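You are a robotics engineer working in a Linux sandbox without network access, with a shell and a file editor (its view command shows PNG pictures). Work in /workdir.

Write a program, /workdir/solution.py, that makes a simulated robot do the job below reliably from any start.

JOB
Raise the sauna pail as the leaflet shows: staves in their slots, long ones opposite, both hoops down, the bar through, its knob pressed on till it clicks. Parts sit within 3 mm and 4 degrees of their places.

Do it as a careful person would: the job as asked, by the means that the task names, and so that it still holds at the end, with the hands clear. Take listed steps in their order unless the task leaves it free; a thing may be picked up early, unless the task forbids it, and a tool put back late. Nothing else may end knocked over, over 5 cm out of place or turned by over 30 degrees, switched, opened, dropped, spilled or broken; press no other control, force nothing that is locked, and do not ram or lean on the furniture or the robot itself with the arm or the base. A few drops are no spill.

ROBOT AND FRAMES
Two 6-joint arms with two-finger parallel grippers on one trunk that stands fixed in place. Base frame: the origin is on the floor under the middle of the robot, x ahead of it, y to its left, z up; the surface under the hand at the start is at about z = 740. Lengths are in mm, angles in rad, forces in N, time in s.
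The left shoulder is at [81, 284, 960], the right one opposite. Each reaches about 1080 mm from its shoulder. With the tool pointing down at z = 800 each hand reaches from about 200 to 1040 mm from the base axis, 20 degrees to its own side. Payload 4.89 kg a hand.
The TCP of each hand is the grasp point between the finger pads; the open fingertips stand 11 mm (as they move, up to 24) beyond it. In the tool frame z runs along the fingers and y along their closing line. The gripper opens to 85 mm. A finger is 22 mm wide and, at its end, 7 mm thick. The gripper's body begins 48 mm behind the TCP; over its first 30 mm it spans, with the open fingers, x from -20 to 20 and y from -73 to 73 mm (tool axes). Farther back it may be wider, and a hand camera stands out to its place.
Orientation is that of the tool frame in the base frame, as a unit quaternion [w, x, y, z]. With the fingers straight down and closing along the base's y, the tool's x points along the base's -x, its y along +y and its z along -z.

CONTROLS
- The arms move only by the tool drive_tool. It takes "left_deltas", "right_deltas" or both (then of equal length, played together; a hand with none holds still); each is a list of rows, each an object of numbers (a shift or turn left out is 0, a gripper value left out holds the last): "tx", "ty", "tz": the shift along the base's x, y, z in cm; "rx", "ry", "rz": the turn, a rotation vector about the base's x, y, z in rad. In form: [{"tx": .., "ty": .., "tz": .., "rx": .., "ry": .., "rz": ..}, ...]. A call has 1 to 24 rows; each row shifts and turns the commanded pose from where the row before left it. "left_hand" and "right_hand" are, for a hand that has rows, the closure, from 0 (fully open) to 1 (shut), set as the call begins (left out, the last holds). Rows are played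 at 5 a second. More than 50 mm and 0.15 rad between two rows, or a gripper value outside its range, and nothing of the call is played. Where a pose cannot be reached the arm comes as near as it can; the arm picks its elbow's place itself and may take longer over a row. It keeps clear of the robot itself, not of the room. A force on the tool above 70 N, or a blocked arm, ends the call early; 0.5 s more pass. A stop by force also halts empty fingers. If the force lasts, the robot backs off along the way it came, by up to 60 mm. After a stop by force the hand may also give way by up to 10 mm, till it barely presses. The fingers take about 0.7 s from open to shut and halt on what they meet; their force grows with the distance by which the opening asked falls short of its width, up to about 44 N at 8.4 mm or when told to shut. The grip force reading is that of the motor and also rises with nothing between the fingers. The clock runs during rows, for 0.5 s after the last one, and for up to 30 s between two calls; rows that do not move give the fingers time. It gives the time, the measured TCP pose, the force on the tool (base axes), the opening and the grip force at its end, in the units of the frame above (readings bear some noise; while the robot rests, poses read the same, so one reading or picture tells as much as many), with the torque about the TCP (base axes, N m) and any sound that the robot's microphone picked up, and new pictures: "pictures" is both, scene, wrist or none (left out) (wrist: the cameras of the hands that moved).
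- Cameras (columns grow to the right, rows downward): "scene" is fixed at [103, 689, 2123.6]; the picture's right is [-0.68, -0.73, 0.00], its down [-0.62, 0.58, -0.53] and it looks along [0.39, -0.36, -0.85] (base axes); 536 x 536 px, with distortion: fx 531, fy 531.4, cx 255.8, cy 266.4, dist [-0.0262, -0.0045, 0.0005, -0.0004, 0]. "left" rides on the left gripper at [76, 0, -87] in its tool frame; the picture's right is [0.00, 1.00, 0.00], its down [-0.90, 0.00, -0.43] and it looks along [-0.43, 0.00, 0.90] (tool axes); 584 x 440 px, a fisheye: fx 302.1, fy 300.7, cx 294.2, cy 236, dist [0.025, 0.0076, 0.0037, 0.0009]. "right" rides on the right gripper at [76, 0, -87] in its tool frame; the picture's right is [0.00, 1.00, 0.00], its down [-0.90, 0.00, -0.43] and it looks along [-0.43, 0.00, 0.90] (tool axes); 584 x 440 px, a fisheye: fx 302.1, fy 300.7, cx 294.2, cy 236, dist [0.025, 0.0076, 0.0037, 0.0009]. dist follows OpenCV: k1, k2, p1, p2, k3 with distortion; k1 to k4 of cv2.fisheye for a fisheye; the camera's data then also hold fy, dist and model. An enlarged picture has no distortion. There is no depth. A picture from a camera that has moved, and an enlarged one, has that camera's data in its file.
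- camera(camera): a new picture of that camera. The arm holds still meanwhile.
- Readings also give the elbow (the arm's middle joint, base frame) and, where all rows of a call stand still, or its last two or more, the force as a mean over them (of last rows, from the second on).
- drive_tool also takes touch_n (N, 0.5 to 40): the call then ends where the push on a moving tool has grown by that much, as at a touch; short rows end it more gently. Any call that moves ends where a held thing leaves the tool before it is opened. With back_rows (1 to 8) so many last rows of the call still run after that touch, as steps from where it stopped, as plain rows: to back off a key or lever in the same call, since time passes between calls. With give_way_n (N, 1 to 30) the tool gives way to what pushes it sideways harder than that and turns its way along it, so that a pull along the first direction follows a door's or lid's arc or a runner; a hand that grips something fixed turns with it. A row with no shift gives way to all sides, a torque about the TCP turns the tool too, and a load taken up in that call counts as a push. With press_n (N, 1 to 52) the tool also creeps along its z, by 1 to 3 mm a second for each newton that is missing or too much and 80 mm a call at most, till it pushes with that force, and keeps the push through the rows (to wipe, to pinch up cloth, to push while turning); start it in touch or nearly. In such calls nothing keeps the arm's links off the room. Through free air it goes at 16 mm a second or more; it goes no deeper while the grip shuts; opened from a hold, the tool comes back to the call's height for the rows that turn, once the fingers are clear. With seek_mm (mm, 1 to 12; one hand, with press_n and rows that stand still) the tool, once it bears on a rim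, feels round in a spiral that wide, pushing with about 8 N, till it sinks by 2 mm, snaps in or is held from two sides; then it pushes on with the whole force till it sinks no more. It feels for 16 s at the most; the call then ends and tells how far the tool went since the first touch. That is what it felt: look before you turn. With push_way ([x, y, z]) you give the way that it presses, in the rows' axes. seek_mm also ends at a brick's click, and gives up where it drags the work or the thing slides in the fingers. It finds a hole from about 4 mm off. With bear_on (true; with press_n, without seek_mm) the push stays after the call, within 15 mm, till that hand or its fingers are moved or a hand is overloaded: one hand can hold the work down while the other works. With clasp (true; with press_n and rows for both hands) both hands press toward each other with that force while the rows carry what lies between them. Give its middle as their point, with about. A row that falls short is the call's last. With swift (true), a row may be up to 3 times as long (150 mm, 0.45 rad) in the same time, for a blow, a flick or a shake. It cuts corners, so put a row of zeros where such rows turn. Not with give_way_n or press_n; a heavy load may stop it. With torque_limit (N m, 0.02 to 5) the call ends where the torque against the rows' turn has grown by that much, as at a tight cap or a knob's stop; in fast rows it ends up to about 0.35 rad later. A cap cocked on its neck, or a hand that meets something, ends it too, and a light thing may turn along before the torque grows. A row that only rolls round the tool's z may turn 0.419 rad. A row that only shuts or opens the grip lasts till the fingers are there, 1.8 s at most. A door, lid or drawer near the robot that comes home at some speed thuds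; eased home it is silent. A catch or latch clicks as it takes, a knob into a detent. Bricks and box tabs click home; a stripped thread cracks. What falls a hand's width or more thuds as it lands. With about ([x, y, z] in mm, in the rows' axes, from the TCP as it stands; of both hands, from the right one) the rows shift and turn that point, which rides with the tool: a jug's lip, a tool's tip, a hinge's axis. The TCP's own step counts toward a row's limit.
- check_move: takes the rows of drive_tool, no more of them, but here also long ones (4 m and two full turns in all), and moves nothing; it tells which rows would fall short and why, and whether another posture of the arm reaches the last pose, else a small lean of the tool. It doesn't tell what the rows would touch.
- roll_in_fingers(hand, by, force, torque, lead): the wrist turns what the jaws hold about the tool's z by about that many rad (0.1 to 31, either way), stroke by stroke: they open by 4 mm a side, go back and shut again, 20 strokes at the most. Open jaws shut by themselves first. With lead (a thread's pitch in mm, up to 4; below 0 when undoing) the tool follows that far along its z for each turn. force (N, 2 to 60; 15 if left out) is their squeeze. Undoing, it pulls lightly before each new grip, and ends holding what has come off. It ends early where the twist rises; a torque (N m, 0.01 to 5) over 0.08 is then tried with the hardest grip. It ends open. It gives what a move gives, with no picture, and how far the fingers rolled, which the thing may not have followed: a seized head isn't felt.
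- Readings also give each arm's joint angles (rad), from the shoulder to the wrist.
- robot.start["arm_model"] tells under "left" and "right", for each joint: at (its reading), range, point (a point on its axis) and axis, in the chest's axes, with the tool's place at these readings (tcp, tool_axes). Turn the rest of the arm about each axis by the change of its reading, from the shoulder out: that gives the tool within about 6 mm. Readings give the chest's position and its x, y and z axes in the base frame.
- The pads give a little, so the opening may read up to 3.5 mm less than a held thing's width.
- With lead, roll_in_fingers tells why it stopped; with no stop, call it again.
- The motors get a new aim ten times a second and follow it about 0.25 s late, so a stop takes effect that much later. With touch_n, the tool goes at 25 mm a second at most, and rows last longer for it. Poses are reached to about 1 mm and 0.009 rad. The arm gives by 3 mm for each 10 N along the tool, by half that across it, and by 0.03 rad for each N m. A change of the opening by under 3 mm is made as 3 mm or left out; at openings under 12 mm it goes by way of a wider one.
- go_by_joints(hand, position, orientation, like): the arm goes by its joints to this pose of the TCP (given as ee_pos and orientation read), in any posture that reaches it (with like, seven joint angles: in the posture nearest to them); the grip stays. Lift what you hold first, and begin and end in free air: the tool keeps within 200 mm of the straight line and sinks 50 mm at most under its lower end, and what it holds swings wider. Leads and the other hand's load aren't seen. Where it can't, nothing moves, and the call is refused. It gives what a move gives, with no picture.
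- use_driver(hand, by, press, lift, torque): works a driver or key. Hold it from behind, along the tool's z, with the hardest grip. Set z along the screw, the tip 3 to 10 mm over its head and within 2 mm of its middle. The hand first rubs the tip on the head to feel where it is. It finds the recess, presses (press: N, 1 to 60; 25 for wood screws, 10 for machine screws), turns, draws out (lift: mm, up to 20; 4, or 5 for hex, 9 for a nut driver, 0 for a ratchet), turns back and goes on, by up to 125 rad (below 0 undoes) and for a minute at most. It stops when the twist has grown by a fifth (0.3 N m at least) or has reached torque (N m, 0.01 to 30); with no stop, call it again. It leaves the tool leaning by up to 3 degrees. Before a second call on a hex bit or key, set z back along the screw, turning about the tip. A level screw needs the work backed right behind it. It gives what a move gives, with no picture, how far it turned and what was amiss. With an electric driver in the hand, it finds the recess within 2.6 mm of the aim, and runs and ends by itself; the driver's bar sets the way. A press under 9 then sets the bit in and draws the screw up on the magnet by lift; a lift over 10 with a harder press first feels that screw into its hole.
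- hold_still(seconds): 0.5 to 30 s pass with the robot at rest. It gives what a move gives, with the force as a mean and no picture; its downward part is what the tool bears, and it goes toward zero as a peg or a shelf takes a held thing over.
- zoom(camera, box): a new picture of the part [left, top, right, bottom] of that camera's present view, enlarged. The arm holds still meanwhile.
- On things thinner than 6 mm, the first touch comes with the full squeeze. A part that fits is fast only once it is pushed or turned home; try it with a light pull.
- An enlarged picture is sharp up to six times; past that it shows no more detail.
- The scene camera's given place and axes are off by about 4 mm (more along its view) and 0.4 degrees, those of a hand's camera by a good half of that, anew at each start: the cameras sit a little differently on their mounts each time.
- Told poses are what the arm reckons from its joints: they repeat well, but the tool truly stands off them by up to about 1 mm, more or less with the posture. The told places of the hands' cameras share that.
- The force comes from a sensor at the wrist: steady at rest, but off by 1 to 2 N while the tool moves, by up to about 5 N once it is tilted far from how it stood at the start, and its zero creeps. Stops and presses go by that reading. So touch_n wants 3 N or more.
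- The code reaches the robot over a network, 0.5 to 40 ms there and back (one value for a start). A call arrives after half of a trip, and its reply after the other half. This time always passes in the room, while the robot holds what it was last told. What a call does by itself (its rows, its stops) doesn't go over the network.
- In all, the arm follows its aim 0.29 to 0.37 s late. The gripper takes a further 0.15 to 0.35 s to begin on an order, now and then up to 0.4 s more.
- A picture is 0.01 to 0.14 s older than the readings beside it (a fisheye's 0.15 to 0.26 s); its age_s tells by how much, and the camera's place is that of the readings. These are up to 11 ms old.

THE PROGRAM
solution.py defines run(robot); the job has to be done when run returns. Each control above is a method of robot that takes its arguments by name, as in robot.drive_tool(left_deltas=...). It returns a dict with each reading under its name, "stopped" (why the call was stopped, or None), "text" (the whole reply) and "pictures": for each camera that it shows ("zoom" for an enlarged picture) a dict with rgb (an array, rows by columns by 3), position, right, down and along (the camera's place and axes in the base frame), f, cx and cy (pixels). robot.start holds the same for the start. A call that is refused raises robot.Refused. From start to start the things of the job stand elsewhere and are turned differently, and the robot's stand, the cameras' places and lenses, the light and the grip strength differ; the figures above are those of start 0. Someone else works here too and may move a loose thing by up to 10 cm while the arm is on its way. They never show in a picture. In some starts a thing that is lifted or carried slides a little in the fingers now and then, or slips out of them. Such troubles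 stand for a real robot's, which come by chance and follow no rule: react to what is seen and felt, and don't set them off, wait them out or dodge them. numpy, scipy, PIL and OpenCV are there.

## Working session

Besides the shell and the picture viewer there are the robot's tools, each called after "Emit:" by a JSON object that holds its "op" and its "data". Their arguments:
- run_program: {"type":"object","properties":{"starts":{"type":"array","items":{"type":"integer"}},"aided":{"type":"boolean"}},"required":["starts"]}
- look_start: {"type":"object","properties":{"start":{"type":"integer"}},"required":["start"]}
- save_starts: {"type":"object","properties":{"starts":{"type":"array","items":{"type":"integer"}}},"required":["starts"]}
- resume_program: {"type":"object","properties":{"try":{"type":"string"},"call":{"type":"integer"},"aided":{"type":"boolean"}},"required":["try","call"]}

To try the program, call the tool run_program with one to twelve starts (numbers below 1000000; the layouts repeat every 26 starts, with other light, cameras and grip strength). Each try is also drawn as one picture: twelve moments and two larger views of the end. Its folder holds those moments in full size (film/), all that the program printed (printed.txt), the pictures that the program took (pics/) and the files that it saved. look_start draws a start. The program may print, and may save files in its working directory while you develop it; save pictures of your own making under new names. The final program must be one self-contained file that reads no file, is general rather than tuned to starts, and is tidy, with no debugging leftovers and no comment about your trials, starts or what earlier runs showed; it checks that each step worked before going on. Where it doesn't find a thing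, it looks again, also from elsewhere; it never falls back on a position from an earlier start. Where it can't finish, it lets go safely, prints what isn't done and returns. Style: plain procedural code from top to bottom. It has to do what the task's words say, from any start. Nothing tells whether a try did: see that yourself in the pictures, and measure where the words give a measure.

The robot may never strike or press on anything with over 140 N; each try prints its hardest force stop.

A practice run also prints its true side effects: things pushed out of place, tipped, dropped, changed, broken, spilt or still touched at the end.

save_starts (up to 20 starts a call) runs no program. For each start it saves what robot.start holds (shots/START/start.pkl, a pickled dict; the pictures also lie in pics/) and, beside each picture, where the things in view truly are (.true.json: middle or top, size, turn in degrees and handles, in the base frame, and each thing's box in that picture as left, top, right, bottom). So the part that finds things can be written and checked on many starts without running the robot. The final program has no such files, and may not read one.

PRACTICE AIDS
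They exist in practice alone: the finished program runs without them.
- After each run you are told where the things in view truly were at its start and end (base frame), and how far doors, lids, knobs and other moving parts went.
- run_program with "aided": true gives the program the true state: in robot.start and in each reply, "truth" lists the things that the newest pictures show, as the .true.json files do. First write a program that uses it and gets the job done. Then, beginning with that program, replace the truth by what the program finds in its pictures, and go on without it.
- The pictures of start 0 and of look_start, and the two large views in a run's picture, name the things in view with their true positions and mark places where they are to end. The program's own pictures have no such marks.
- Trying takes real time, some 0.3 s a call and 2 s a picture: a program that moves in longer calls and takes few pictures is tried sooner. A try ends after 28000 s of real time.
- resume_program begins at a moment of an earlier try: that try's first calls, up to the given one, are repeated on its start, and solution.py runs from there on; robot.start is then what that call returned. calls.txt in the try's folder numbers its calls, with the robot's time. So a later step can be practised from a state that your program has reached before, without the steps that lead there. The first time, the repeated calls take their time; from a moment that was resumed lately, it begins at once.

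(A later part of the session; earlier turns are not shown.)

```bash
cd /workdir; cat dev/p8_stave.py
```

```text
# ---------------------------------------------------------------- looking
class Trouble(Exception):
    """A step didn't go as planned."""


def move(robot, goals, widths=None, still=1):
    if any(T is None for T in goals.values()) or not travel(robot, goals, widths, still):
        raise Trouble("the arms found no way")


def calibrate(robot, hand):
    """Learns from views of the slots how the hand's camera sits, and where the base is for this arm."""
    centre, side, views = world["base"][:3, 3], SIDE[hand], []
    q = inverse(hand, pose_of(centre + [-60, 60 * side, 150], axes_from(-EZ, EY)))[0]
    for roll, eye in ((-2.3, (0, 0, 260)), (-0.8, (-170, 0, 230)), (-0.8, (0, 0, 260)), (0.8, (0, 0, 260)),
                      (0.8, (-30, 170 * side, 230)), (2.3, (0, 0, 260))):
        T = look_pose(hand, centre, centre + eye, start=np.append(q[:5], roll))
        if T is not None and travel(robot, {hand: T}, still=2):
            views.append(take_view(robot, hand, around(centre, 102)))
    for _ in range(2):
        world["bases"][hand] = fit_mount(hand, views) if views else None
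    if world["bases"][hand] is None:
        raise Trouble("the base's slots weren't seen clearly")


def survey(robot, twist=0.0):
    """Views of the whole bench, three of each of eight patches: a list of centres with their views."""
    patches = []
    for x, y in ((-90, -160), (190, -160), (190, 160), (-90, 160)):
        centres = {hand: world["base"][:3, 3] + [x, 320 * SIDE[hand] + y, -10] for hand in HANDS}
        views = {hand: [] for hand in HANDS}
        for way in heading(twist + np.pi * np.array([1, 1 / 3, -1 / 3])):
            move(robot, {hand: look_pose(hand, centre, centre + 140 * way + 400 * EZ) for hand, centre in centres.items()}, still=2)
            for hand in HANDS:
                views[hand].append(take_view(robot, hand, around(centres[hand], 215)))
        patches += [(centres[hand], views[hand]) for hand in HANDS]
    return patches


def list_staves(patches):
    """Enters all the loose staves that a survey shows."""
    found = [stave for centre, views in patches for stave in
             find_staves(views, centre, 215, [view for other, more in patches if other is not centre for view in more])]
    world["staves"] = []
    for stave in sorted(found, key=lambda stave: -stave["grade"]):
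        if not any(clash(other, stave) for other in world["staves"]):
            world["staves"].append(stave)
    trace("survey", len(world["staves"]), [(s["kind"][0], *stave_centre(s).round().tolist(), round(float(s["grade"]), 2)) for s in world["staves"]])  #DEV


def look_at(robot, hand, centre, radius, height=260.0):
    """Three views, from different sides, of what lies within the radius round centre."""
    back, views = unit((arms[hand]["root"] - centre) * [1, 1, 0]), []
    for angle in (1.9, 0.0, -1.9):
        eye = centre + 0.38 * height * rotation(angle * EZ) @ back + height * EZ
        T = look_pose(hand, centre, eye)
        if T is not None and travel(robot, {hand: T}, {hand: OPEN}, still=2):
            views.append(take_view(robot, hand, around(centre, radius)))
    if len(views) < 2:
        raise Trouble("no place to look from")
    return views


def look_for_staves(robot, hand, centre, radius=125.0):
    """Brings the list of loose staves up to date round centre, and marks those just seen."""
    centre = np.append(centre[:2], TABLE + 15)
    views = look_at(robot, hand, centre, radius, max(260, 1.9 * radius))

    def shown(stave):
        return np.mean([in_picture(view, project(view, stave_core(stave))).mean() for view in views])

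    seen = [stave for stave in find_staves(views, centre, radius) if shown(stave) > 0.8]
    kept = [stave for stave in world["staves"] if shown(stave) < 0.9 and not any(clash(other, stave) for other in seen)]
    world["staves"], world["fresh"] = seen + kept, seen
    trace("look", hand, centre[:2], "views", views[0]["n"], "left", len(world["staves"]), [(s["kind"][0], *stave_centre(s).round().tolist(), round(float(s["grade"]), 2)) for s in seen])  #DEV


# ---------------------------------------------------------------- holding
def hold(hand, kind, grip, width):
    """Notes that the hand holds a thing whose pose in the tool frame is grip."""
    arms[hand]["held"] = {"kind": kind, "grip": grip, "width": width}
    arms[hand]["load"] = carried_balls(grip, load_balls(kind))


def load_balls(kind):
    if kind in HOOP_SIZES:
        return np.hstack([circle(93)[::4] + 10 * EZ, np.full((24, 1), 16)])
    if kind in STAVES:
        return np.stack(grid([0], [-9, 9], np.append(np.arange(-2, TOP[kind] - 8, 12), TOP[kind] - 8), [11]), -1)
    return np.stack(grid([0], [0], np.arange(-9, BAR_LENGTH, 12) if kind == "bar" else [10], [12]), -1)


def holds(hand):
    held = arms[hand]["held"]
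    return held is not None and -4.5 < arms[hand]["width"] - held["width"] < 3.5


def forget_load(hand):
    arms[hand].update(held=None, load=np.zeros((0, 4)), engaged=False)


def between_pads(kind, grip, width):
    """The grip of a part once the pads have squared and centred it."""
    if kind in HOOP_SIZES:
        wall = apply(grip, unit(invert(grip)[:3, 3] * [1, 1, 0]) * np.mean(HOOP_SIZES[kind][:2]))
        return shift(y=-wall[1]) @ grip
    if kind not in STAVES:
        return shift(y=-grip[1, 3]) @ grip
    across = grip[:3, int(width > 25)]
    across = across * np.sign(across[1])
    grip = turned(np.cross(across, EY) * np.arccos(min(1.0, across[1])) / (length(np.cross(across, EY)) + 1e-9)) @ grip
    return shift(y=-apply(grip, np.array([-1.5 * (width < 12.5), 0, 0]))[1]) @ grip


def held_pose(hand):
    return arms[hand]["pose"] @ arms[hand]["held"]["grip"]


def locate_held(robot, holder, judge):
    """Looks with both cameras how a part sits in the hand. Gives its pose as the judge's arm reckons."""
    held = arms[holder]["held"]
    kind, T, tool = held["kind"], held_pose(holder), arms[holder]["pose"]
    views = [take_view(robot, hand, surroundings(kind, T, 18)) for hand in (judge, OTHER[judge])]
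    views[1]["told"] = pose_of((world["bases"][judge] - world["bases"][OTHER[judge]])[:3, 3]) @ views[1]["told"]
    flips = FLIPS if kind in STAVES else FLIPS[::2] if kind == "knob" else FLIPS[:1]
    sign, spread = (0.5, (6, 6, 6, 0.1, 0.1, 0.15)) if kind in STAVES else (0, (6, 6, 6, 0.03, 0.03, 0.001))

    def best_fit(starts, flips, reaches):
        middle = pose_of(middle_of(kind))
        starts = [start @ middle @ np.diag(signs + (1,)) @ invert(middle) for start in starts for signs in flips]
        return sorted((fit_model(PARTS[kind], start, views, reaches, sign, spread) for start in starts), key=lambda fit: -fit[1])

    found, grade = best_fit([T], flips[:1] if held.get("sure") else flips, (5, 3, 1.8, 1.0))[0]
    if grade < 0.6:
        slips = [turned(angle * tool[:3, 1], tool[:3, 3]) @ T @ shift(z=way)
                 for angle, way in zip(*grid([0, -0.12, 0.12, -0.26, 0.26, -0.42, 0.42], [0, -9, 9, -20, 20]))]
        rough = best_fit(slips, flips[:1], (7, 4, 2.5))[:2]
        slipped = best_fit([start for start, _ in rough], flips, (4, 2.5, 1.8, 1.0))[0]
        if slipped[1] > grade + 0.06:
            found, grade = slipped
    d = invert(T) @ found; trace("held", holder, judge, "views", views[0]["n"], kind, round(grade, 2), d[:3, 3], np.degrees(turn_between(np.eye(4), d)), "w", arms[holder]["width"])  #DEV
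    if grade < 0.4:
        raise Trouble("the part in the hand wasn't seen clearly")
    hold(holder, kind, invert(tool) @ found, held["width"])
    arms[holder]["held"]["sure"] = grade > 0.6
    return found


# ---------------------------------------------------------------- picking up and putting down
def reach_down(robot, hand, T, force=5.0):
    """Moves gently to T and stops at a touch. Gives the way that was left."""
    reply = go(robot, hand, T, step=5.0, touch_n=force)
    left = length((T - arms[hand]["pose"])[:3, 3]) if reply["stopped"] else 0.0
    if reply["stopped"]: trace("   touched", hand, "left", round(left, 1), arms[hand]["force"])  #DEV
    return left


def trim(robot, hand, T, point, trimmed=np.eye(4), way=EZ):
    """Shifts the aim from trimmed @ T till a point of the tool is read in line, along way, with its place at T."""
    for _ in range(3):
        miss = apply(T, point) - apply(arms[hand]["pose"], point)
        miss -= way * (miss @ way)
        trace("      trim", miss, arms[hand]["force"])  #DEV
        if length(miss) < 0.6 or length(arms[hand]["force"]) > 4:
            break
        trimmed = pose_of(0.8 * miss) @ trimmed
        go(robot, hand, trimmed @ T, still=1)
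    return trimmed


def back_off(robot, hand, back=35.0, up=55.0):
    T = arms[hand]["aim"] @ shift(z=-back)
    go(robot, hand, T, shift(z=up) @ T)


def take(robot, kind, S, plan, covers=()):
    """Shuts the fingers on the part that is at the pose S, after a last look at it."""
    hand, T = plan["hand"], plan["tool"]
    trace("pick", hand, kind, apply(S, middle_of(kind)), round(plan["cost"], 1), plan.get("info"), plan["opening"])  #DEV
    move(robot, {hand: approach(T)[0]}, {hand: plan["opening"]})
    go(robot, hand, approach(T)[1], still=1)
    view, upright = take_view(robot, hand, surroundings(kind, S, 10)), np.abs(S[2, :3]) > 0.7
    spread = np.append(2 - 1.7 * upright, 0.001 + 0.02 * upright)
    found, grade = fit_model(PARTS[kind], S, [view], (4, 2.5, 1.5), int(kind in STAVES), spread, covers)
    drift = apply(found, middle_of(kind)) - apply(S, middle_of(kind))
    trace("   check view", view["n"], round(grade, 2), drift)  #DEV
    if grade < 0.4 or length(drift) > 5:
        raise Trouble("the part isn't where it was")
    S, T = pose_of(drift * [1, 1, 0]) @ S, pose_of(drift * [1, 1, 0]) @ T
    go(robot, hand, approach(T)[2])
    left = reach_down(robot, hand, T)
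    if left > 4.5:
        raise Trouble("the fingers met something on their way down")
    if left:
        go(robot, hand, arms[hand]["aim"] @ shift(z=-2.0))
    set_width(robot, hand, 0)
    world["taken at"] = arms[hand]["pose"]
    hold(hand, kind, between_pads(kind, invert(arms[hand]["pose"]) @ S, plan["width"]), plan["width"])
    trace("   shut", arms[hand]["width"], arms[hand]["force"])  #DEV


def pick_up(robot, kind, S, plan, covers=()):
    hand = plan["hand"]
    take(robot, kind, S, plan, covers)
    if holds(hand):
        go(robot, hand, shift(z=20) @ arms[hand]["aim"], step=7.0)
        go(robot, hand, shift(z=55) @ arms[hand]["aim"], step=20.0)
    if not holds(hand):
        raise Trouble("the part didn't stay in the fingers")


def park(robot, hand):
    """Lays the held stave down out of the way."""
    held, T = arms[hand]["held"], parking_pose(hand)
    if T is None:
        raise Trouble("there is no free place for a stave")
    trace("park", hand, T[:3, 3])  #DEV
    move(robot, {hand: shift(z=70) @ T})
    go(robot, hand, shift(z=14) @ T)
    reach_down(robot, hand, shift(z=-4) @ T, 4.0)
    if holds(hand):
        world["staves"].append({"kind": held["kind"], "pose": T @ held["grip"], "grade": 0.7})
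        world["parked"].append(stave_centre(world["staves"][-1]))
    else:
        raise Trouble("the stave slipped out")
    set_width(robot, hand, held["width"] + 16)
    forget_load(hand)
    back_off(robot, hand)


# ---------------------------------------------------------------- handing over and standing staves
def hand_over(robot, giver, slot):
    """Passes the stave to the other hand, unless a look at it shows that another grasp is needed."""
    taker = OTHER[giver]
    for grasp, width in next_grasps(giver, slot)[:4]:
        T = meeting_pose(giver, grasp, width)
        if T is not None:
            break
    else:
        raise Trouble("the hands found no way to meet")
    planned = T @ arms[giver]["held"]["grip"] @ grasp
    trace("meet", giver, T[:3, 3], T[:3, 2], planned[:3, 2], "grasp", grasp[:3, 3], grasp[:3, 2], width)  #DEV
    move(robot, {giver: T, taker: planned @ shift(z=-60)}, {taker: width + 20}, still=2)
    S = locate_held(robot, giver, taker)
    options = [(S @ grasp, width) for grasp, width in next_grasps(giver, slot)[:12]]
    options = [(goal, opening) for goal, opening in options if opening == width and reaches(taker, goal, arms[taker]["aim"])[0]
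               and length((goal - planned)[:3, 3]) < 25 and length(turn_between(goal, planned)) < 0.45]
    if not options:
        trace("   other grasp needed")  #DEV
        return
    goal = options[0][0]
    go(robot, taker, goal @ shift(z=-55), goal @ shift(z=-38))
    if reach_down(robot, taker, goal, 6.0) > 3 or not holds(giver):
        go(robot, taker, goal @ shift(z=-60))
        raise Trouble("the second hand didn't get round the stave")
    set_width(robot, taker, 0)
    kind = arms[giver]["held"]["kind"]
    hold(taker, kind, between_pads(kind, invert(arms[taker]["pose"]) @ S, width), width)
    arms[taker]["held"]["sure"] = arms[giver]["held"]["sure"]
    trace("   taken", arms[taker]["width"], arms[taker]["force"], arms[giver]["force"])  #DEV
    loser = giver if holds(taker) else taker
    opening = (arms[giver]["held"]["width"] if loser == giver else width) + 20
    forget_load(loser)
    set_width(robot, loser, opening)
    go(robot, loser, arms[loser]["aim"] @ shift(z=-70))
    if loser == taker:
        raise Trouble("the second hand didn't get hold of the stave")


def ready_for(hand, slot):
    held = arms[hand]["held"]
    grasp = invert(held["grip"])
    return held["width"] < 12.5 and grasp[2, 3] > STEP + 15 and can_stand(hand, slot, grasp[None], -1.0)[0]


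def stand_stave(robot, hand, slot):
    """Stands the held stave in the slot, unless a look at it shows that another grasp is needed."""
    kind, other = arms[hand]["held"]["kind"], OTHER[hand]
    high, low, over, home = way_in(hand, slot)
    poses = [S @ invert(arms[hand]["held"]["grip"]) for S in (high, low, home)]
    watching = watching_pose(other, apply(high, stave_middle(kind) - 10 * EZ), high[:3, 0], poses)
    move(robot, {hand: poses[0], other: watching}, {other: OPEN}, still=2)
    locate_held(robot, hand, hand)
    if not ready_for(hand, slot):
        trace("   not ready after look")  #DEV
        return
    grasp = invert(arms[hand]["held"]["grip"])
    go(robot, hand, high @ grasp)
    if go(robot, hand, shift(z=25) @ low @ grasp, step=18.0)["stopped"] or reach_down(robot, hand, low @ grasp, 6.0):
        go(robot, hand, high @ grasp)
        raise Trouble("something lies beside the slot")
    for aside in ((0, 0), (0, 2), (0, -2), (-1.8, 0), (1.8, 0)):
        reach_down(robot, hand, over @ shift(*aside) @ grasp, 6.0)
        trimmed = trim(robot, hand, over @ shift(*aside) @ grasp, apply(invert(grasp), -TENON * EZ))
        lag = trimmed[:3, 3]  #DEV
        reach_down(robot, hand, trimmed @ home @ shift(*aside, -4) @ grasp, 7.0)
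        at = invert(home) @ held_pose(hand)
        for force in (12.0, 18.0, 25.0):
            if 1.5 < at[2, 3] < TENON - 1.2:
                trace("      push", force, at[:3, 3], arms[hand]["force"] @ home[:3, :3])  #DEV
                reach_down(robot, hand, shift(z=-at[2, 3] - 1.5 - 0.2 * force) @ arms[hand]["aim"], force)
                at = invert(home) @ held_pose(hand)
        trace("   seat", slot, aside, "lag", lag, "at", at[:3, 3], "force", arms[hand]["force"] @ home[:3, :3], arms[hand]["width"])  #DEV
        if not holds(hand):
            raise Trouble("the stave slipped out")
        if at[2, 3] < 4:
            break
        go(robot, hand, trimmed @ over @ shift(*aside) @ grasp, step=5.0)
    else:
        go(robot, hand, low @ grasp, high @ grasp, step=12.0)
        raise Trouble("the tenon didn't find its slot")
    go(robot, hand, shift(z=1.0) @ arms[hand]["aim"])
    forget_load(hand)
    set_width(robot, hand, 22)
    world["placed"][slot] = kind
    go(robot, hand, shift(z=35) @ arms[hand]["aim"], step=12.0)
    go(robot, hand, shift(z=60) @ arms[hand]["aim"], still=1)
    stands(robot, slot, hand)


def stands(robot, slot, hand):
    """Whether the cameras show the stave standing in its slot."""
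    kind, home = world["placed"][slot], way_in(hand, slot)[3]
    views = [take_view(robot, eye, surroundings(kind, home, 12)) for eye in (hand, OTHER[hand])]
    views[1]["told"] = pose_of((world["bases"][hand] - world["bases"][OTHER[hand]])[:3, 3]) @ views[1]["told"]
    covers = [(STAVES[other], way_in(hand, k)[3]) for k, other in world["placed"].items() if k != slot]
    model = far_end(STAVES[kind], 4)
    fits = [fit_model(model, home, some, (3, 1.8, 1.0), 0.5, (1, 1, 2, 0.02, 0.02, 0.02), covers) for some in (views, views[:1], views[1:])]
    trace("   stands", slot, "views", views[0]["n"], [(round(float(g), 2), (apply(invert(home) @ T, TOP[kind] * EZ) - TOP[kind] * EZ).round(1).tolist()) for T, g in fits])  #DEV


def hinders(stave, slot):
    """Whether a loose stave lies on the base, or so near the slot that it can't be taken once that is filled."""
    core, place = stave_core(stave)[:, :2], (world["base"] @ slot_frame(slot))[:2, 3]
    return (length(core - world["base"][:2, 3]).min() < BASE_RADIUS + 2 or length(core - place).min() < 45
            or length(core.mean(0) - place) < 100)


def choose_stave(slot, kind):
    """The stave to pick next, for this slot or to get it out of the way, with the plan for it."""
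    staves = world["staves"]
    wanted = [stave for stave in staves if hinders(stave, slot)] or [stave for stave in staves if stave["kind"] == kind]
    fits = {hand: can_stand(hand, slot, top_grasps(kind)[0]).any() for hand in HANDS}
    options = [(np.inf, None, None)]
    for stave in staves:
        centre = stave_centre(stave)
        apart = min([length(stave_core(stave)[:, None] - stave_core(other)).min() for other in wanted], default=np.inf)
        parked = any(length(centre - place) < 15 for place in world["parked"])
        if (apart == 0 or apart < 35 and not parked) and not any(lies_on(other, stave) for other in staves):
            plan = plan_pick(stave, {hand: 4.0 * (not fits[OTHER[hand]]) for hand in HANDS}, scene_boxes(stave))
            cost = (plan["cost"] + min(length(centre - world["base"][:3, 3]), 280) / 40 + 10 * max(0, 0.62 - stave["grade"])
                    + (8 + apart / 5) * (apart > 0) - 2.5 * any(stave is other for other in world["fresh"])
                    + 3 * sum(length(centre - place) < 25 for place in world["failed"]))
            options.append((cost, stave, plan))
    return min(options, key=lambda option: option[0])[1:]


def fetch_stave(robot, slot, kind):
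    """Picks up a stave for the slot, or one that is in the way."""
    world["fresh"] = []
    for _ in range(6):
        stave, plan = choose_stave(slot, kind)
        if stave is None:
            world["surveys"] += 1
            list_staves(survey(robot, 0.7 * world["surveys"]))
            if choose_stave(slot, kind)[0] is None:
                break
        elif any(stave is other for other in world["fresh"]):
            world["doubts"] = [stave_centre(stave)]
            world["failed"].append(stave_centre(stave))
            covers = [(STAVES[other["kind"]], other["pose"]) for other in world["fresh"] if other is not stave]
            pick_up(robot, stave["kind"], stave["pose"], plan, covers)
            world["staves"] = [other for other in world["staves"] if other is not stave]
            world["doubts"] = []
            world["failed"].pop()
            return
        else:
            look_for_staves(robot, plan["hand"], stave_centre(stave), 125 + 20 * (stave["kind"] == "long"))
    raise Trouble("no %s stave was found that can be taken" % kind)


def recover(robot):
    """After trouble: opens hands that hold nothing sure, raises them and notes where a load may have fallen."""
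    for hand in HANDS:
        drive(robot, {hand: []}, still=1)
        held = arms[hand]["held"]
        if held and not holds(hand):
            world["doubts"].append(arms[hand]["pose"][:3, 3])
            forget_load(hand)
            set_width(robot, hand, max(arms[hand]["width"], held["width"]) + 12)
        if room_gap(hand, posture(hand), obstacles())[0] < 10 and not arms[hand]["engaged"]:
            back_off(robot, hand, 0 if arms[hand]["held"] else 25, 60)


def fill_slot(robot, slot, kind):
    """One move towards having a stave stand in the slot."""
    hand = next((hand for hand in HANDS if arms[hand]["held"]), None)
    if hand is None and world["doubts"]:
        place = world["doubts"].pop()
        look_for_staves(robot, "left" if place[1] > 0 else "right", place, 200.0)
    elif hand is None:
        fetch_stave(robot, slot, kind)
    elif not holds(hand):
        raise Trouble("the stave slipped out")
    elif arms[hand]["held"]["width"] > 12.5 and (arms[hand]["held"]["kind"] != kind or any(hinders(stave, slot) for stave in world["staves"])):
        park(robot, hand)
    elif arms[hand]["held"]["kind"] == kind and ready_for(hand, slot):
        stand_stave(robot, hand, slot)
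    else:
        hand_over(robot, hand, slot)


def next_slot():
    """The slot to fill next, in the leaflet's order, and its kind of stave."""
    for kind, fronts in (("long", ([4], [12])), ("short", ([3, 2, 1, 0], [13, 14, 15, 0])), ("short", ([5, 6, 7, 8], [11, 10, 9, 8]))):
        slots = [next((slot for slot in front if slot not in world["placed"]), None) for front in fronts]
        slots = [slot for slot in slots if slot is not None]
        if slots:
            return min(slots, key=lambda slot: (slot % 8 == 0, sum(hinders(stave, slot) for stave in world["staves"]))), kind


def raise_staves(robot):
    while len(world["placed"]) < SLOTS:
        slot, kind = next_slot()
        trace("=== slot", slot, kind, "calls", world["calls"])  #DEV
        snapshot()  #DEV
        world["troubles"] = 0
        for _ in range(60):
            try:
                fill_slot(robot, slot, kind)
            except Trouble as trouble:
                trace("TROUBLE", trouble)  #DEV
                world["troubles"] += 1
                if world["troubles"] > 8:
                    raise
                recover(robot)
            if slot in world["placed"]:
                break
        else:
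            raise Trouble("a stave couldn't be stood in its slot")


def get_ready(robot):
    world.update({"mount": {}, "bases": {}, "layer": 130.0, "surveys": 0, "troubles": 0, "heard": "",
                  "staves": [], "fresh": [], "failed": [], "doubts": [], "parked": [], "placed": {},
                  "things": {}, "fitted": [], "at pail": None, "pressed at": 0.0, "from above": False, "presses": 0})
    for hand in HANDS:
        arms[hand] = {"lens": make_view(robot.start["pictures"][hand], hand), "held": None, "load": np.zeros((0, 4)), "engaged": False,
                      "root": np.array(robot.start["arm_model"][hand]["point"][0]) + robot.start["chest position"]}
    read(robot.start)
    for hand in HANDS:
        arms[hand]["aim"] = arms[hand]["pose"]
    world["base"] = max((spot_base(arms[hand]["lens"]) for hand in HANDS), key=lambda found: found[0])[1]
    world["fixed"] = [box(pose_of(world["base"][:3, 3]), (180, -330, -20), (450, 330, 240))]
    for hand in HANDS:
        calibrate(robot, hand)
    world["base"] = pose_of(sum(world["bases"].values())[:3, 3] / 2, world["bases"]["left"][:3, :3])
    patches = survey(robot)
    views = [view for _, views in patches for view in views]
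    find_fixed(views)
    list_staves(patches)
    for name in MODELS:
        grade, T = find_thing(name, views, world["base"][:3, 3] + 60 * EX, np.array([360, 680]))
        if grade > 0.5:
            world["things"][name] = T
    if "bar" in world["things"]:
        T = world["things"]["bar"]
        rest = pose_of(apply(T, 91 * EZ) * [1, 1, 0] + TABLE * EZ, axes_from(EZ, T[:3, 2]))
        world["fixed"] += [box(rest, (-17, -68, 0), (17, 68, 9))] + [box(rest, (-17, y - 9, 0), (17, y + 9, 24)) for y in (-58, 58)]
        world["staves"] = [stave for stave in world["staves"] if has_room(stave)]
    world["layer"] = 45.0
```

```bash
cd /workdir; cat dev/p9_rest.py
```

```text
# ---------------------------------------------------------------- fetching hoops, bar and knob
BAR_HOME = pose_of([0, UPPER_RADIUS, HOLE_HEIGHT], axes_from(-EY, EX))


def thing_way(name, hand):
    """Poses of a thing at the pail: where it starts on its way in, and how far the hand takes it."""
    base = world["bases"][hand]
    if name in HOOP_SIZES:
        return [base @ shift(z=TOP["long"] + 25), base @ shift(z=TOP["short"] + 13 - HOOP_SIZES[name][2])]
    if name == "bar":
        return [base @ BAR_HOME @ shift(z=-BAR_LENGTH - 20), base @ BAR_HOME]
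    return [base @ BAR_HOME @ shift(z=BAR_LENGTH + 110), base @ BAR_HOME @ shift(z=2 * UPPER_RADIUS)]


def thing_grasps(name):
    """Tool poses, in a thing's frame and short of their roll round its axis, with their costs and the width."""
    if name in HOOP_SIZES:
        inner, outer, height = HOOP_SIZES[name]
        return tool_on([(inner + outer) / 2, 0, height], -EZ, np.array([EX, -EX]), 4.5, 11), np.zeros(2), 4.5
    width, way = (2 * HEAD_RADIUS, 1) if name == "bar" else (2 * KNOB_RADIUS, -1)
    pitch, side = grid(np.radians([0, 15, 30, 45, 60]), [1, -1])
    along = np.cos(pitch)[:, None] * EX + np.sin(pitch)[:, None] * way * EZ
    depth = 7 - 4 * pitch
    back = 1.5 + 11 * np.cos(pitch) + depth * np.sin(pitch)
    T = tool_on(-way * back[:, None] * EZ, along, side[:, None] * EY, width, depth)
    return T, ((pitch - (0.26 if name == "bar" else 0.8)) / 0.4) ** 2 + 2 * (way * T[:, 2, 0] > 0), width


def rolled(grasps):
    """The grasps in all their rolls round the z axis; the roll is the first index."""
    return np.array([turned(k * np.pi / 16 * EZ) @ grasps for k in range(32)])


def fitting_grasp(name, hand, grasp, width):
    """Cost and roll of a grasp with which the hand can best take the thing on its way at the pail."""
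    grasps, boxes = rolled(grasp), scene_boxes(name)
    start, end = (S @ grasps for S in thing_way(name, hand))
    good = reaches(hand, end, start)
    good[good] = hand_gap(end[good], width + 14, boxes) > -1
    good[good] = box_gaps(link_balls(forward(hand, inverse(hand, end[good]))[1]), boxes).min(1, initial=30) > 10
    cost = 0.3 * joint_cost(inverse(hand, end), inverse(hand, rest_pose(hand))) + 2 * (1 + end[:, 2, 2])
    cost = np.where(good, cost + (6 - hand_gap(end, width + 40, boxes, 6.0)) / 8, np.inf)
    return cost.min(), grasps[cost.argmin()]


def plan_thing(name, S):
    """The best way to take a thing at the pose S so that the same hand can fit it."""
    grasps, costs, width = thing_grasps(name)
    best = {"cost": np.inf}
    for hand in {"bar": ["left"], "knob": ["right"]}.get(name, HANDS):
        cost = np.tile(costs + [fitting_grasp(name, hand, grasp, width)[0] for grasp in grasps], 32)
        T = (S @ rolled(grasps)).reshape(-1, 4, 4)
        cost = np.where(T[:, 2, 2] < -0.45, cost + 30 * T[:, 2, 1] ** 2 + jitter(len(T)), np.inf)
        total, _, k = best_grasp(T, cost, width + 22, width, {hand: 0}, scene_boxes(name), thing_boxes(name, S), 0.5)
        if total < best["cost"]:
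            best = {"cost": total, "hand": hand, "tool": T[k], "opening": width + 22, "width": width}
            best["info"] = (T[k][:3, 2], T[k][:3, 0])  #DEV
    if not np.isfinite(best["cost"]):
        raise Trouble("the %s can't be taken where it is" % NAMES[name])
    return best


def look_for_thing(robot, name):
    """Finds a thing where it was last, else round there, else anywhere on the bench; the last look is a close one."""
    things, near = world["things"], 55.0 if name == "knob" else 125.0
    radius = near if name in things else None
    for _ in range(7):
        if radius:
            centre = np.append(apply(things[name], middle_of(name))[:2], TABLE + 12)
            views = look_at(robot, "left" if centre[1] > 0 else "right", centre, radius, max(200, 1.9 * radius))
            grade, T = find_thing(name, views, centre, radius)
        else:
            world["surveys"] += 1
            views = [view for _, views in survey(robot, 0.7 * world["surveys"]) for view in views]
            grade, T = find_thing(name, views, world["base"][:3, 3] + 60 * EX, np.array([360, 680]))
        if grade < 0.55:
            radius = near + 120 if radius == near else None
            continue
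        things[name] = T
        if radius == near and length(apply(T, middle_of(name))[:2] - centre[:2]) < 30:
            return T
        radius = near
    raise Trouble("the %s wasn't found" % NAMES[name])


def require_hold(hand):
    if not holds(hand):
        raise Trouble("the part slipped out of the %s hand" % hand)


def bring(robot, name):
    """Takes a thing to the pail and looks how it sits in the hand. Gives the hand and its pose in the thing's frame."""
    hand = next((hand for hand in HANDS if arms[hand]["held"]), None)
    if hand is None:
        S = look_for_thing(robot, name)
        plan = plan_thing(name, S)
        pick_up(robot, name, S, plan)
        hand = plan["hand"]
        del world["things"][name]
    held, other = arms[hand]["held"], OTHER[hand]
    cost, grasp = fitting_grasp(name, hand, invert(held["grip"]), held["width"])
    hold(hand, name, invert(grasp), held["width"])
    way = thing_way(name, hand)
    watching = watching_pose(other, apply(way[0], middle_of(name)), EY if name == "knob" else EX, [S @ grasp for S in way])
    trace("bring", name, hand, round(cost, 1), (way[1] @ grasp)[:3, 3], (way[1] @ grasp)[:3, 2], inverse(hand, way[1] @ grasp)[0])  #DEV
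    move(robot, {hand: way[0] @ grasp, other: watching}, {other: OPEN}, still=2)
    require_hold(hand)
    locate_held(robot, hand, hand)
    return hand, invert(arms[hand]["held"]["grip"])


def let_go(robot, hand):
    width = arms[hand]["held"]["width"]
    forget_load(hand)
    set_width(robot, hand, width + 14)


def view_pail(robot, points, eyes):
    """Views of points at the pail from eyes, given as hand and place from the points' middle.

    Points, places and the views' cameras are in the pail's frame.
    """
    target, views = (points.min(0) + points.max(0)) / 2, []
    for hand, eye in eyes:
        base, other = world["bases"][hand], OTHER[hand]
        other_q = posture(other)[None] if arms[other]["engaged"] else None
        T = look_pose(hand, apply(base, target), apply(base, target + eye), other_q=other_q)
        if T is not None and travel(robot, {hand: T}, {hand: OPEN}, still=2):
            views.append(take_view(robot, hand, apply(base, points)))
            views[-1]["told"] = invert(base) @ views[-1]["told"]
    if len(views) < 2:
        raise Trouble("no place to look at the pail from")
    return views


# ---------------------------------------------------------------- the hoops
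def lower_hoop(robot, name):
    """Lowers a hoop round the staves as far as the fingers can go, and lets it slide from there."""
    hand, grasp = bring(robot, name)
    high, _ = thing_way(name, hand)
    tips = apply(grasp, fingertip(arms[hand]["width"]) * EZ)[2]
    go(robot, hand, high @ grasp)
    world["at pail"] = name
    trimmed = np.eye(4)
    for height in (TOP["long"] + 5, TOP["long"] - 20, TOP["short"] + 10, TOP["short"] + 2 - tips):
        T = world["bases"][hand] @ shift(z=height) @ grasp
        left = reach_down(robot, hand, trimmed @ T, 4.0)
        trace("   down", height, left, (invert(world["bases"][hand]) @ held_pose(hand))[:3, 3], arms[hand]["force"], arms[hand]["moment"], world["calls"])  #DEV
        if left > 3:
            break
        if height > TOP["short"]:
            trimmed = trim(robot, hand, T, invert(grasp)[:3, 3], trimmed)
    require_hold(hand)
    if height - 3 + left > TOP["long"] - 15:
        go(robot, hand, high @ grasp, step=10.0)
        raise Trouble("the %s didn't pass the long staves" % NAMES[name])
    let_go(robot, hand)
    go(robot, hand, shift(z=90) @ arms[hand]["aim"])


def spot_hoop(name, views):
    """Grade and pose, in the pail's frame, of the hoop as it hangs round the staves."""
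    _, outer, height = HOOP_SIZES[name]
    z, tilt, way = grid(np.arange(HOOP_SEATS[name], TOP["long"], 3), np.radians([0, 3, 6, 10, 15]), np.arange(8) * np.pi / 4)
    poses, darkness = pose_of(z[:, None] * EZ, rotation(tilt[:, None] * heading(way))), 0
    for view in views:
        ring, light = circle(outer)[::3], np.log(view["rgb"][..., 1] + np.float32(15))
        ring = ring[(unit(camera_pose(view)[:3, 3] - ring) * unit(ring)).sum(1) > 0.3]
        for level, weight in ((0.2 * height, -1), (0.8 * height, -1), (-4, 1), (height + 7, 1)):
            darkness = darkness + weight * sample(light, project(view, apply(poses, ring + level * EZ))).mean(1)
    starts = [shift(z=HOOP_SEATS[name])] + [poses[k[darkness[k].argmax()]] for k in np.array_split(np.arange(len(z)), 10)]
    fits = [fit_model(MODELS[name], T, views, (4, 2.5, 1.5, 1.0), 0, (3, 3, 3, 0.05, 0.05, 0.001), [(WALL, np.eye(4))]) for T in starts]
    trace("hoop", name, "views", views[0].get("n"), [(round(float(g), 2), round(float(T[2, 3]))) for T, g in fits], max(fits, key=lambda f: f[1])[0][:3, 2:].T.ravel())  #DEV
    T, grade = max(fits, key=lambda fit: fit[1])
    return grade, T


def press_hoop(robot, name, T):
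    """Presses with shut fingers on the high side of a hoop that has stuck at the pose T in the pail's frame."""
    inner, _, height = HOOP_SIZES[name]
    angle, tilt = grid(np.arange(32) * np.pi / 16, np.radians([10, 18, 28]))
    out = heading(angle)
    corners = apply(T, (inner + 0.4) * out + height * EZ)
    along = -np.cos(tilt)[:, None] * EZ - np.sin(tilt)[:, None] * out
    tools = tool_on(corners, along, np.cross(out, EZ), 0, 0) @ shift(x=11)
    stroke = np.minimum(corners[:, 2] - height - HOOP_SEATS[name], 25) + 5
    best, boxes = (np.inf, None, None), scene_boxes(name)
    for hand in HANDS:
        way = [world["bases"][hand] @ pose_of(far * out + np.reshape(up, (-1, 1)) * EZ) @ tools
               for far, up in ((30, 90), (15, 12), (0, 8), (0, -stroke))]
        good = reaches(hand, *way)
        for poses in way:
            good[good] = hand_gap(poses[good], 0, boxes) > -1
        cost = 4 * tilt - corners[:, 2] + 0.5 * joint_cost(inverse(hand, way[2]), inverse(hand, rest_pose(hand)))
        cost = np.where(good, cost + 2 * np.cos(angle - world["pressed at"]), np.inf)
        if cost.min() < best[0]:
            best, k = (cost.min(), hand, [poses[cost.argmin()] for poses in way]), cost.argmin()
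    _, hand, way = best
    if hand is None:
        raise Trouble("the %s can't be reached where it sticks" % NAMES[name])
    world["pressed at"] = angle[k]
    move(robot, {hand: way[0]}, {hand: 0})
    go(robot, hand, way[1])
    reach_down(robot, hand, way[2])
    trimmed = trim(robot, hand, way[2], fingertip(0) * EZ)
    left = reach_down(robot, hand, trimmed @ way[3], 18.0)
    trace("   pressed", hand, np.degrees([angle[k], tilt[k]]), "stroke", stroke[k], "left", left, arms[hand]["force"])  #DEV
    go(robot, hand, way[1], way[0], step=15.0)


def fit_hoop(robot, name):
    """One move towards having the hoop down on its seat."""
    if world["at pail"] != name or any(arms[hand]["held"] for hand in HANDS):
        lower_hoop(robot, name)
    points = np.vstack([around(z * EZ, 108) for z in (-8, TOP["long"])])
    grade, T = spot_hoop(name, view_pail(robot, points, [(hand, (x, y * SIDE[hand], 150)) for x, y in ((-220, 130), (60, 250)) for hand in HANDS]))
    if grade < 0.45:
        world["at pail"] = None
        raise Trouble("the %s isn't round the staves" % NAMES[name])
    if apply(T, circle(HOOP_SIZES[name][0]))[:, 2].max() > HOOP_SEATS[name] + 2.5:
        press_hoop(robot, name, T)
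    else:
        world["things"][name] = world["base"] @ T
        world["fitted"].append(name)


# ---------------------------------------------------------------- the bar
HOLE = np.array([-1.5, 0, HOLE_HEIGHT])
HOLES = np.array([apply(slot_frame(slot), HOLE) for slot in LONG_SLOTS])
EARS = [(STAVES["long"], slot_frame(slot)) for slot in LONG_SLOTS]


def spot_hole(views, k, bar):
    """The middle of the left or the right long stave's hole, in the pail's frame."""
    fits = [fit_model(EAR, EARS[k][1] @ turned(lean * EY), views, (3, 1.8, 1.0), 0, (0.3, 0.3, 0.7, 0.01, 0.02, 0.015),
                      [(MODELS["bar"], bar)]) for lean in 0.022 * np.arange(-3, 5)]
    T, grade = max(fits, key=lambda fit: fit[1])
    trace("   ear", k, round(grade, 2), apply(T, HOLE) - HOLES[k])  #DEV
    if grade < 0.4:
        raise Trouble("a long stave wasn't seen clearly")
    return apply(T, HOLE)


def view_bar(robot):
    points = np.stack(grid([-25, 25], [-120, 135], [HOLE_HEIGHT - 35, TOP["long"] + 8]), -1)
    return view_pail(robot, points, [("right", (-30, -90, 240)), ("left", (-220, 70, 70)), ("right", (-220, -70, 70))])


def spot_bar(views, guesses):
    """Grade and pose, in the pail's frame, of the bar as it lies in the holes."""
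    fits = [fit_model(MODELS["bar"], T, views, (6, 3, 1.8, 1.0), -0.7, (6, 6, 6, 0.05, 0.05, 0.001), EARS) for T in guesses]
    bar, grade = max(fits, key=lambda fit: fit[1])
    trace("   bar views", views[0].get("n"), round(grade, 2), "head", bar[:3, 3], "tip", apply(bar, BAR_LENGTH * EZ))  #DEV
    return grade, bar


def sight_tip(robot, k):
    """Looks closely at a hole and the held bar's tip. Gives the hole in the pail's frame and from the tip."""
    base, eyes = world["bases"]["left"], [("right", (-210, -17, 60)), ("right", (-25, -17, 215))]
    world["from above"] = not world["from above"]
    points = HOLES[k] + np.stack(grid([-25, 25], [-40, 75], [-28, 33]), -1)
    views = view_pail(robot, points, eyes[::-1] if world["from above"] else eyes)
    require_hold("left")
    guess = invert(base) @ held_pose("left")
    fits = [fit_model(TIP, guess @ turned(sag * guess[0, :3]), views, (4, 2.5, 1.5, 1.0), -0.7, (1.5, 1.5, 2, 0.03, 0.03, 0.001), EARS)
            for sag in 0.025 * np.arange(-3, 6)]
    bar, grade = max(fits, key=lambda fit: fit[1])
    trace("   tip views", views[0]["n"], round(grade, 2), apply(bar, BAR_LENGTH * EZ) - HOLES[k], "moved in hand", (apply(bar, [[0, 0, 0], [0, 0, BAR_LENGTH]]) - apply(guess, [[0, 0, 0], [0, 0, BAR_LENGTH]])).ravel())  #DEV
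    if grade < 0.45:
        raise Trouble("the bar wasn't seen clearly")
    hold("left", "bar", invert(arms["left"]["pose"]) @ base @ bar, arms["left"]["held"]["width"])
    hole = spot_hole(views, k, bar)
    return hole, hole - apply(bar, BAR_LENGTH * EZ)


def guide_bar(robot, holes, tip_y):
    """Brings the held bar, by the readings, in line with the holes and its tip to this y of the pail's frame."""
    base, way = world["bases"]["left"], unit(holes[1] - holes[0])
    head = holes[0] + way * ((tip_y - holes[0, 1]) / way[1] - BAR_LENGTH)
    for gain in (1.0, 0.7, 0.6, 0.5):
        bar = invert(base) @ held_pose("left")
        change = invert(bar) @ pose_of(head, axes_from(way, bar[:3, 1]))
        ends = np.array([[0, 0, 0], [0, 0, BAR_LENGTH]])
        misses = apply(change, ends) - ends
        trace("      guide", tip_y, misses.ravel(), arms["left"]["force"])  #DEV
        if length(misses[:, :2]).max() < 0.8 and abs(misses[0, 2]) < 2:
            return
        change = pose_of(gain * change[:3, 3], rotation(gain * turn_between(np.eye(4), change)))
        if reach_down(robot, "left", base @ bar @ change @ invert(base @ bar) @ arms["left"]["aim"], 6.0) > 4:
            raise Trouble("the bar met something")
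        require_hold("left")


def push_bar(robot, tip_y):
    """Moves the held bar along its length till its tip is at this y of the pail's frame."""
    way = apply(invert(world["bases"]["left"]) @ held_pose("left"), BAR_LENGTH * EZ)[1] - tip_y
    left = reach_down(robot, "left", pose_of(way * held_pose("left")[:3, 2]) @ arms["left"]["aim"], 4.0)
    trace("      push", round(way, 1), "left", left, arms["left"]["force"])  #DEV
    require_hold("left")


def pass_hole(robot, k, holes):
    """Gets the bar's tip through the first or the second hole, whose place in holes is brought up to date."""
    before = HOLES[k, 1] + 14
    for aside in 1.8 * np.array([(0, 0, 0), (0, 0, 0), (0, 0, 1), (0, 0, -1), (1, 0, 0), (-1, 0, 0)]):
        guide_bar(robot, holes, before)
        for _ in range(3):
            holes[k], off = sight_tip(robot, k)
            guide_bar(robot, holes + np.outer(np.arange(2) >= k, aside), before)
            if length(off[::2]) < 3:
                break
        push_bar(robot, max(HOLES[k, 1] - 24, UPPER_RADIUS - BAR_LENGTH))
        _, off = sight_tip(robot, k)
        if off[1] > 0 and length(off[::2]) < 4:
            return
        push_bar(robot, before)
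    raise Trouble("the bar didn't find its hole")


def thread_bar(robot, name):
    """One move towards having the bar through both long staves, with its head at the left one."""
    holes = HOLES.copy()
    if world["at pail"] != name:
        _, grasp = bring(robot, name)
        go(robot, "left", thing_way(name, "left")[0] @ grasp)
        world["at pail"] = name
    elif not arms["left"]["held"]:
        views = view_bar(robot)
        grade, bar = spot_bar(views, [turned(sag * EX, HOLES[0]) @ BAR_HOME @ shift(z=-out)
                                      for sag in (0, 0.12, 0.24, -0.2) for out in range(0, 130, 10)])
        if grade < 0.5 or length(apply(invert(bar), HOLES[0])[:2]) > 6:
            world["at pail"] = None
            world["things"].pop(name, None)
            raise Trouble("the bar isn't in the pail")
        world["things"][name] = world["bases"]["left"] @ bar
        off = spot_hole(views, 1, bar) - apply(bar, BAR_LENGTH * EZ)
        if off[1] > 0 and length(off[::2]) < 4.5:
            world["bar"] = bar
            world["fitted"].append(name)
            return
        take(robot, name, world["things"][name], plan_thing(name, world["things"][name]))
        require_hold("left")
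    world["things"].pop(name, None)
    arms["left"]["engaged"] = True
    for k in (0, 1):
        tip_y = apply(invert(world["bases"]["left"]) @ held_pose("left"), BAR_LENGTH * EZ)[1]
        if k == 1 or tip_y > HOLES[0, 1] - 12:
            for y in np.arange(tip_y - 45, HOLES[k, 1] + 30, -45):
                guide_bar(robot, holes, y)
            pass_hole(robot, k, holes)
    world["things"][name] = held_pose("left")
    let_go(robot, "left")
    back_off(robot, "left")


# ---------------------------------------------------------------- the knob
def clicked():
    return "snap" in world["heard"] or "click" in world["heard"]


def spot_knob(views):
    """The bar's pose in the pail's frame, and how far the knob is from home; None if it isn't on the bar."""
    grade, bar = spot_bar(views, [BAR_HOME @ shift(z=z) for z in (-12, -6, 0, 6)])
    if grade < 0.4:
        raise Trouble("the bar wasn't seen in its place")
    fits = [fit_model(MODELS["knob"], bar @ shift(z=2 * UPPER_RADIUS + out), views, (3, 1.8, 1.0), -0.7,
                      (1, 1, 3, 0.03, 0.03, 0.001), EARS) for out in (0, 4, 8)]
    knob, grade = max(fits, key=lambda fit: fit[1])
    trace("   knob", round(grade, 2), (invert(bar) @ knob)[:3, 3])  #DEV
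    return bar, (invert(bar) @ knob)[2, 3] - 2 * UPPER_RADIUS if grade > 0.5 else None


def stand_fingers(robot, hand, y, clear):
    """Stands the shut fingers on the bar's axis, coming from the hand's own side up to this y of the pail's frame."""
    side = SIDE[hand]
    T = world["bases"][hand] @ tool_on(np.array([0, y + 11 * side, HOLE_HEIGHT - 1.5]), -EZ, side * EX, 0, 7)[0]
    move(robot, {hand: shift(y=side * (clear + 12), z=55) @ T}, {hand: 0})
    go(robot, hand, shift(y=side * (clear + 12)) @ T, shift(y=side * clear) @ T)
    trimmed = trim(robot, hand, shift(y=side * clear) @ T, fingertip(0) * EZ, way=0 * EY)
    reach_down(robot, hand, trimmed @ T, 4.0)
    trace("   fingers", hand, arms[hand]["pose"][:3, 3] - T[:3, 3], arms[hand]["force"])  #DEV
    return T


def start_knob(robot, grasp):
    """Slides the held knob onto the bar's tip as far as it goes lightly, and lets go of it."""
    tip = apply(world["bar"], BAR_LENGTH * EZ) * [1, 0, 1] + (UPPER_RADIUS - BAR_LENGTH) * EY
    tip = world["bases"]["right"] @ pose_of(tip, BAR_HOME[:3, :3])
    move(robot, {"right": tip @ shift(z=35) @ grasp})
    for aside in 2.0 * np.array([(0, 0), (1, 0), (-1, 0), (0, 1), (0, -1)]):
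        reach_down(robot, "right", tip @ shift(*aside, 5) @ grasp, 3.0)
        trimmed = trim(robot, "right", tip @ shift(*aside, 5) @ grasp, invert(grasp)[:3, 3], way=EY)
        reach_down(robot, "right", trimmed @ tip @ shift(*aside, -11) @ grasp, 3.5)
        require_hold("right")
        at = (invert(tip) @ held_pose("right"))[:3, 3]
        trace("   started", aside, at, arms["right"]["force"], arms["left"]["force"])  #DEV
        if at[2] < -5.5 or clicked():
            world["at pail"] = "knob"
            world["things"]["knob"] = held_pose("right")
            let_go(robot, "right")
            back_off(robot, "right")
            return
    reach_down(robot, "right", tip @ shift(z=35) @ grasp, 3.0)
    raise Trouble("the knob didn't find the bar's tip")


def squeeze(robot, home):
    """Presses with the right hand, up to a little beyond its pose home, while the left holds its place against it."""
    rest, aims = ({hand: arms[hand][key] for hand in HANDS} for key in ("pose", "aim"))
    for _ in range(40):
        off = {hand: (arms[hand]["pose"] - rest[hand])[:3, 3] for hand in HANDS}
        force = max(arms["left"]["force"][1], -arms["right"]["force"][1])
        beyond = (arms["right"]["pose"] - home)[1, 3] - off["left"][1]
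        trace("   press", round(beyond, 1), off["right"], arms["right"]["force"], "left", off["left"], arms["left"]["force"])  #DEV
        if clicked() or force > 55 or beyond > 3 + 0.15 * force:
            break
        steps = {"left": -off["left"] * [0.5, 0.9, 0.5], "right": -off["right"] * [0.5, 0, 0.5] + 1.6 * EY}
        if drive(robot, {hand: [pose_of(steps[hand]) @ arms[hand]["aim"]] for hand in HANDS})["stopped"]:
            break
    aims["right"] = shift(y=-3) @ aims["right"]
    ways = {hand: [pose_of(t * (aims[hand] - arms[hand]["aim"])[:3, 3]) @ arms[hand]["aim"] for t in np.linspace(0.2, 1, 5)] for hand in HANDS}
    drive(robot, ways)


def press_knob(robot, name):
    """One move towards having the knob home: the left hand backs the bar's head while the right presses."""
    if world["at pail"] == name:
        world["bar"], out = spot_knob(view_bar(robot))
        if out is None:
            world["at pail"] = None
            world["things"].pop(name, None)
            raise Trouble("the knob isn't on the bar")
        if out < 4 and clicked() or out < 2.5 and world["presses"] > 1:
            world["fitted"].append(name)
            return
    else:
        _, grasp = bring(robot, name)
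        snapshot()  #DEV
    world["heard"] = ""
    try:
        stand_fingers(robot, "left", UPPER_RADIUS + HEAD_LENGTH + 0.5, 16)
        arms["left"]["engaged"] = True
        if arms["right"]["held"]:
            start_knob(robot, grasp)
        if not clicked():
            squeeze(robot, stand_fingers(robot, "right", -UPPER_RADIUS - KNOB_LENGTH, 14))
            world["presses"] += 1
    finally:
        arms["left"]["engaged"] = False
        ways = {hand: [shift(y=SIDE[hand] * y, z=z) @ arms[hand]["aim"] for y, z in ((8, 0), (20, 0), (20, 30), (20, 60))] for hand in HANDS}
        drive(robot, ways)


# ---------------------------------------------------------------- truing up
def set_upright(robot, k):
    """Takes the left or the right long stave by its top, which sets it upright between the pads."""
    hand = HANDS[k]
    options = world["bases"][hand] @ EARS[k][1] @ tool_on([HOLE[0], 0, TOP["long"]], -EZ, np.array([EX, -EX]), 11, 10.5)
    costs = np.where(reaches(hand, options), joint_cost(inverse(hand, options), posture(hand)), np.inf)
    T = options[costs.argmin()]
    move(robot, {hand: shift(z=55) @ T}, {hand: 38})
    go(robot, hand, shift(z=18) @ T)
    trimmed = trim(robot, hand, shift(z=18) @ T, fingertip(11) * EZ, way=0 * EZ)
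    if reach_down(robot, hand, trimmed @ T, 4.0) < 4:
        set_width(robot, hand, 0)
        trace("   upright", k, arms[hand]["width"], arms[hand]["force"], (arms[hand]["pose"] - T)[:3, 3])  #DEV
        set_width(robot, hand, 30)
    go(robot, hand, shift(z=60) @ arms[hand]["aim"], step=15.0)


def true_up(robot, name):
    """Looks whether long staves, bar and knob sit in their places, and sets upright a stave that leans."""
    views = view_bar(robot)
    bar, out = spot_knob(views)
    if out is None:
        raise Trouble("the knob wasn't seen in its place")
    leans = [length((spot_hole(views, k, bar) - HOLES[k])[:2]) for k in (0, 1)]
    if max(leans) < 2.4 and abs(bar[1, 3] - UPPER_RADIUS) < 2.2:
        world["fitted"].append(name)
        return
    for k in np.argsort(leans)[::-1]:
        if leans[k] > min(1.5, max(leans) - 0.1):
            set_upright(robot, k)
```

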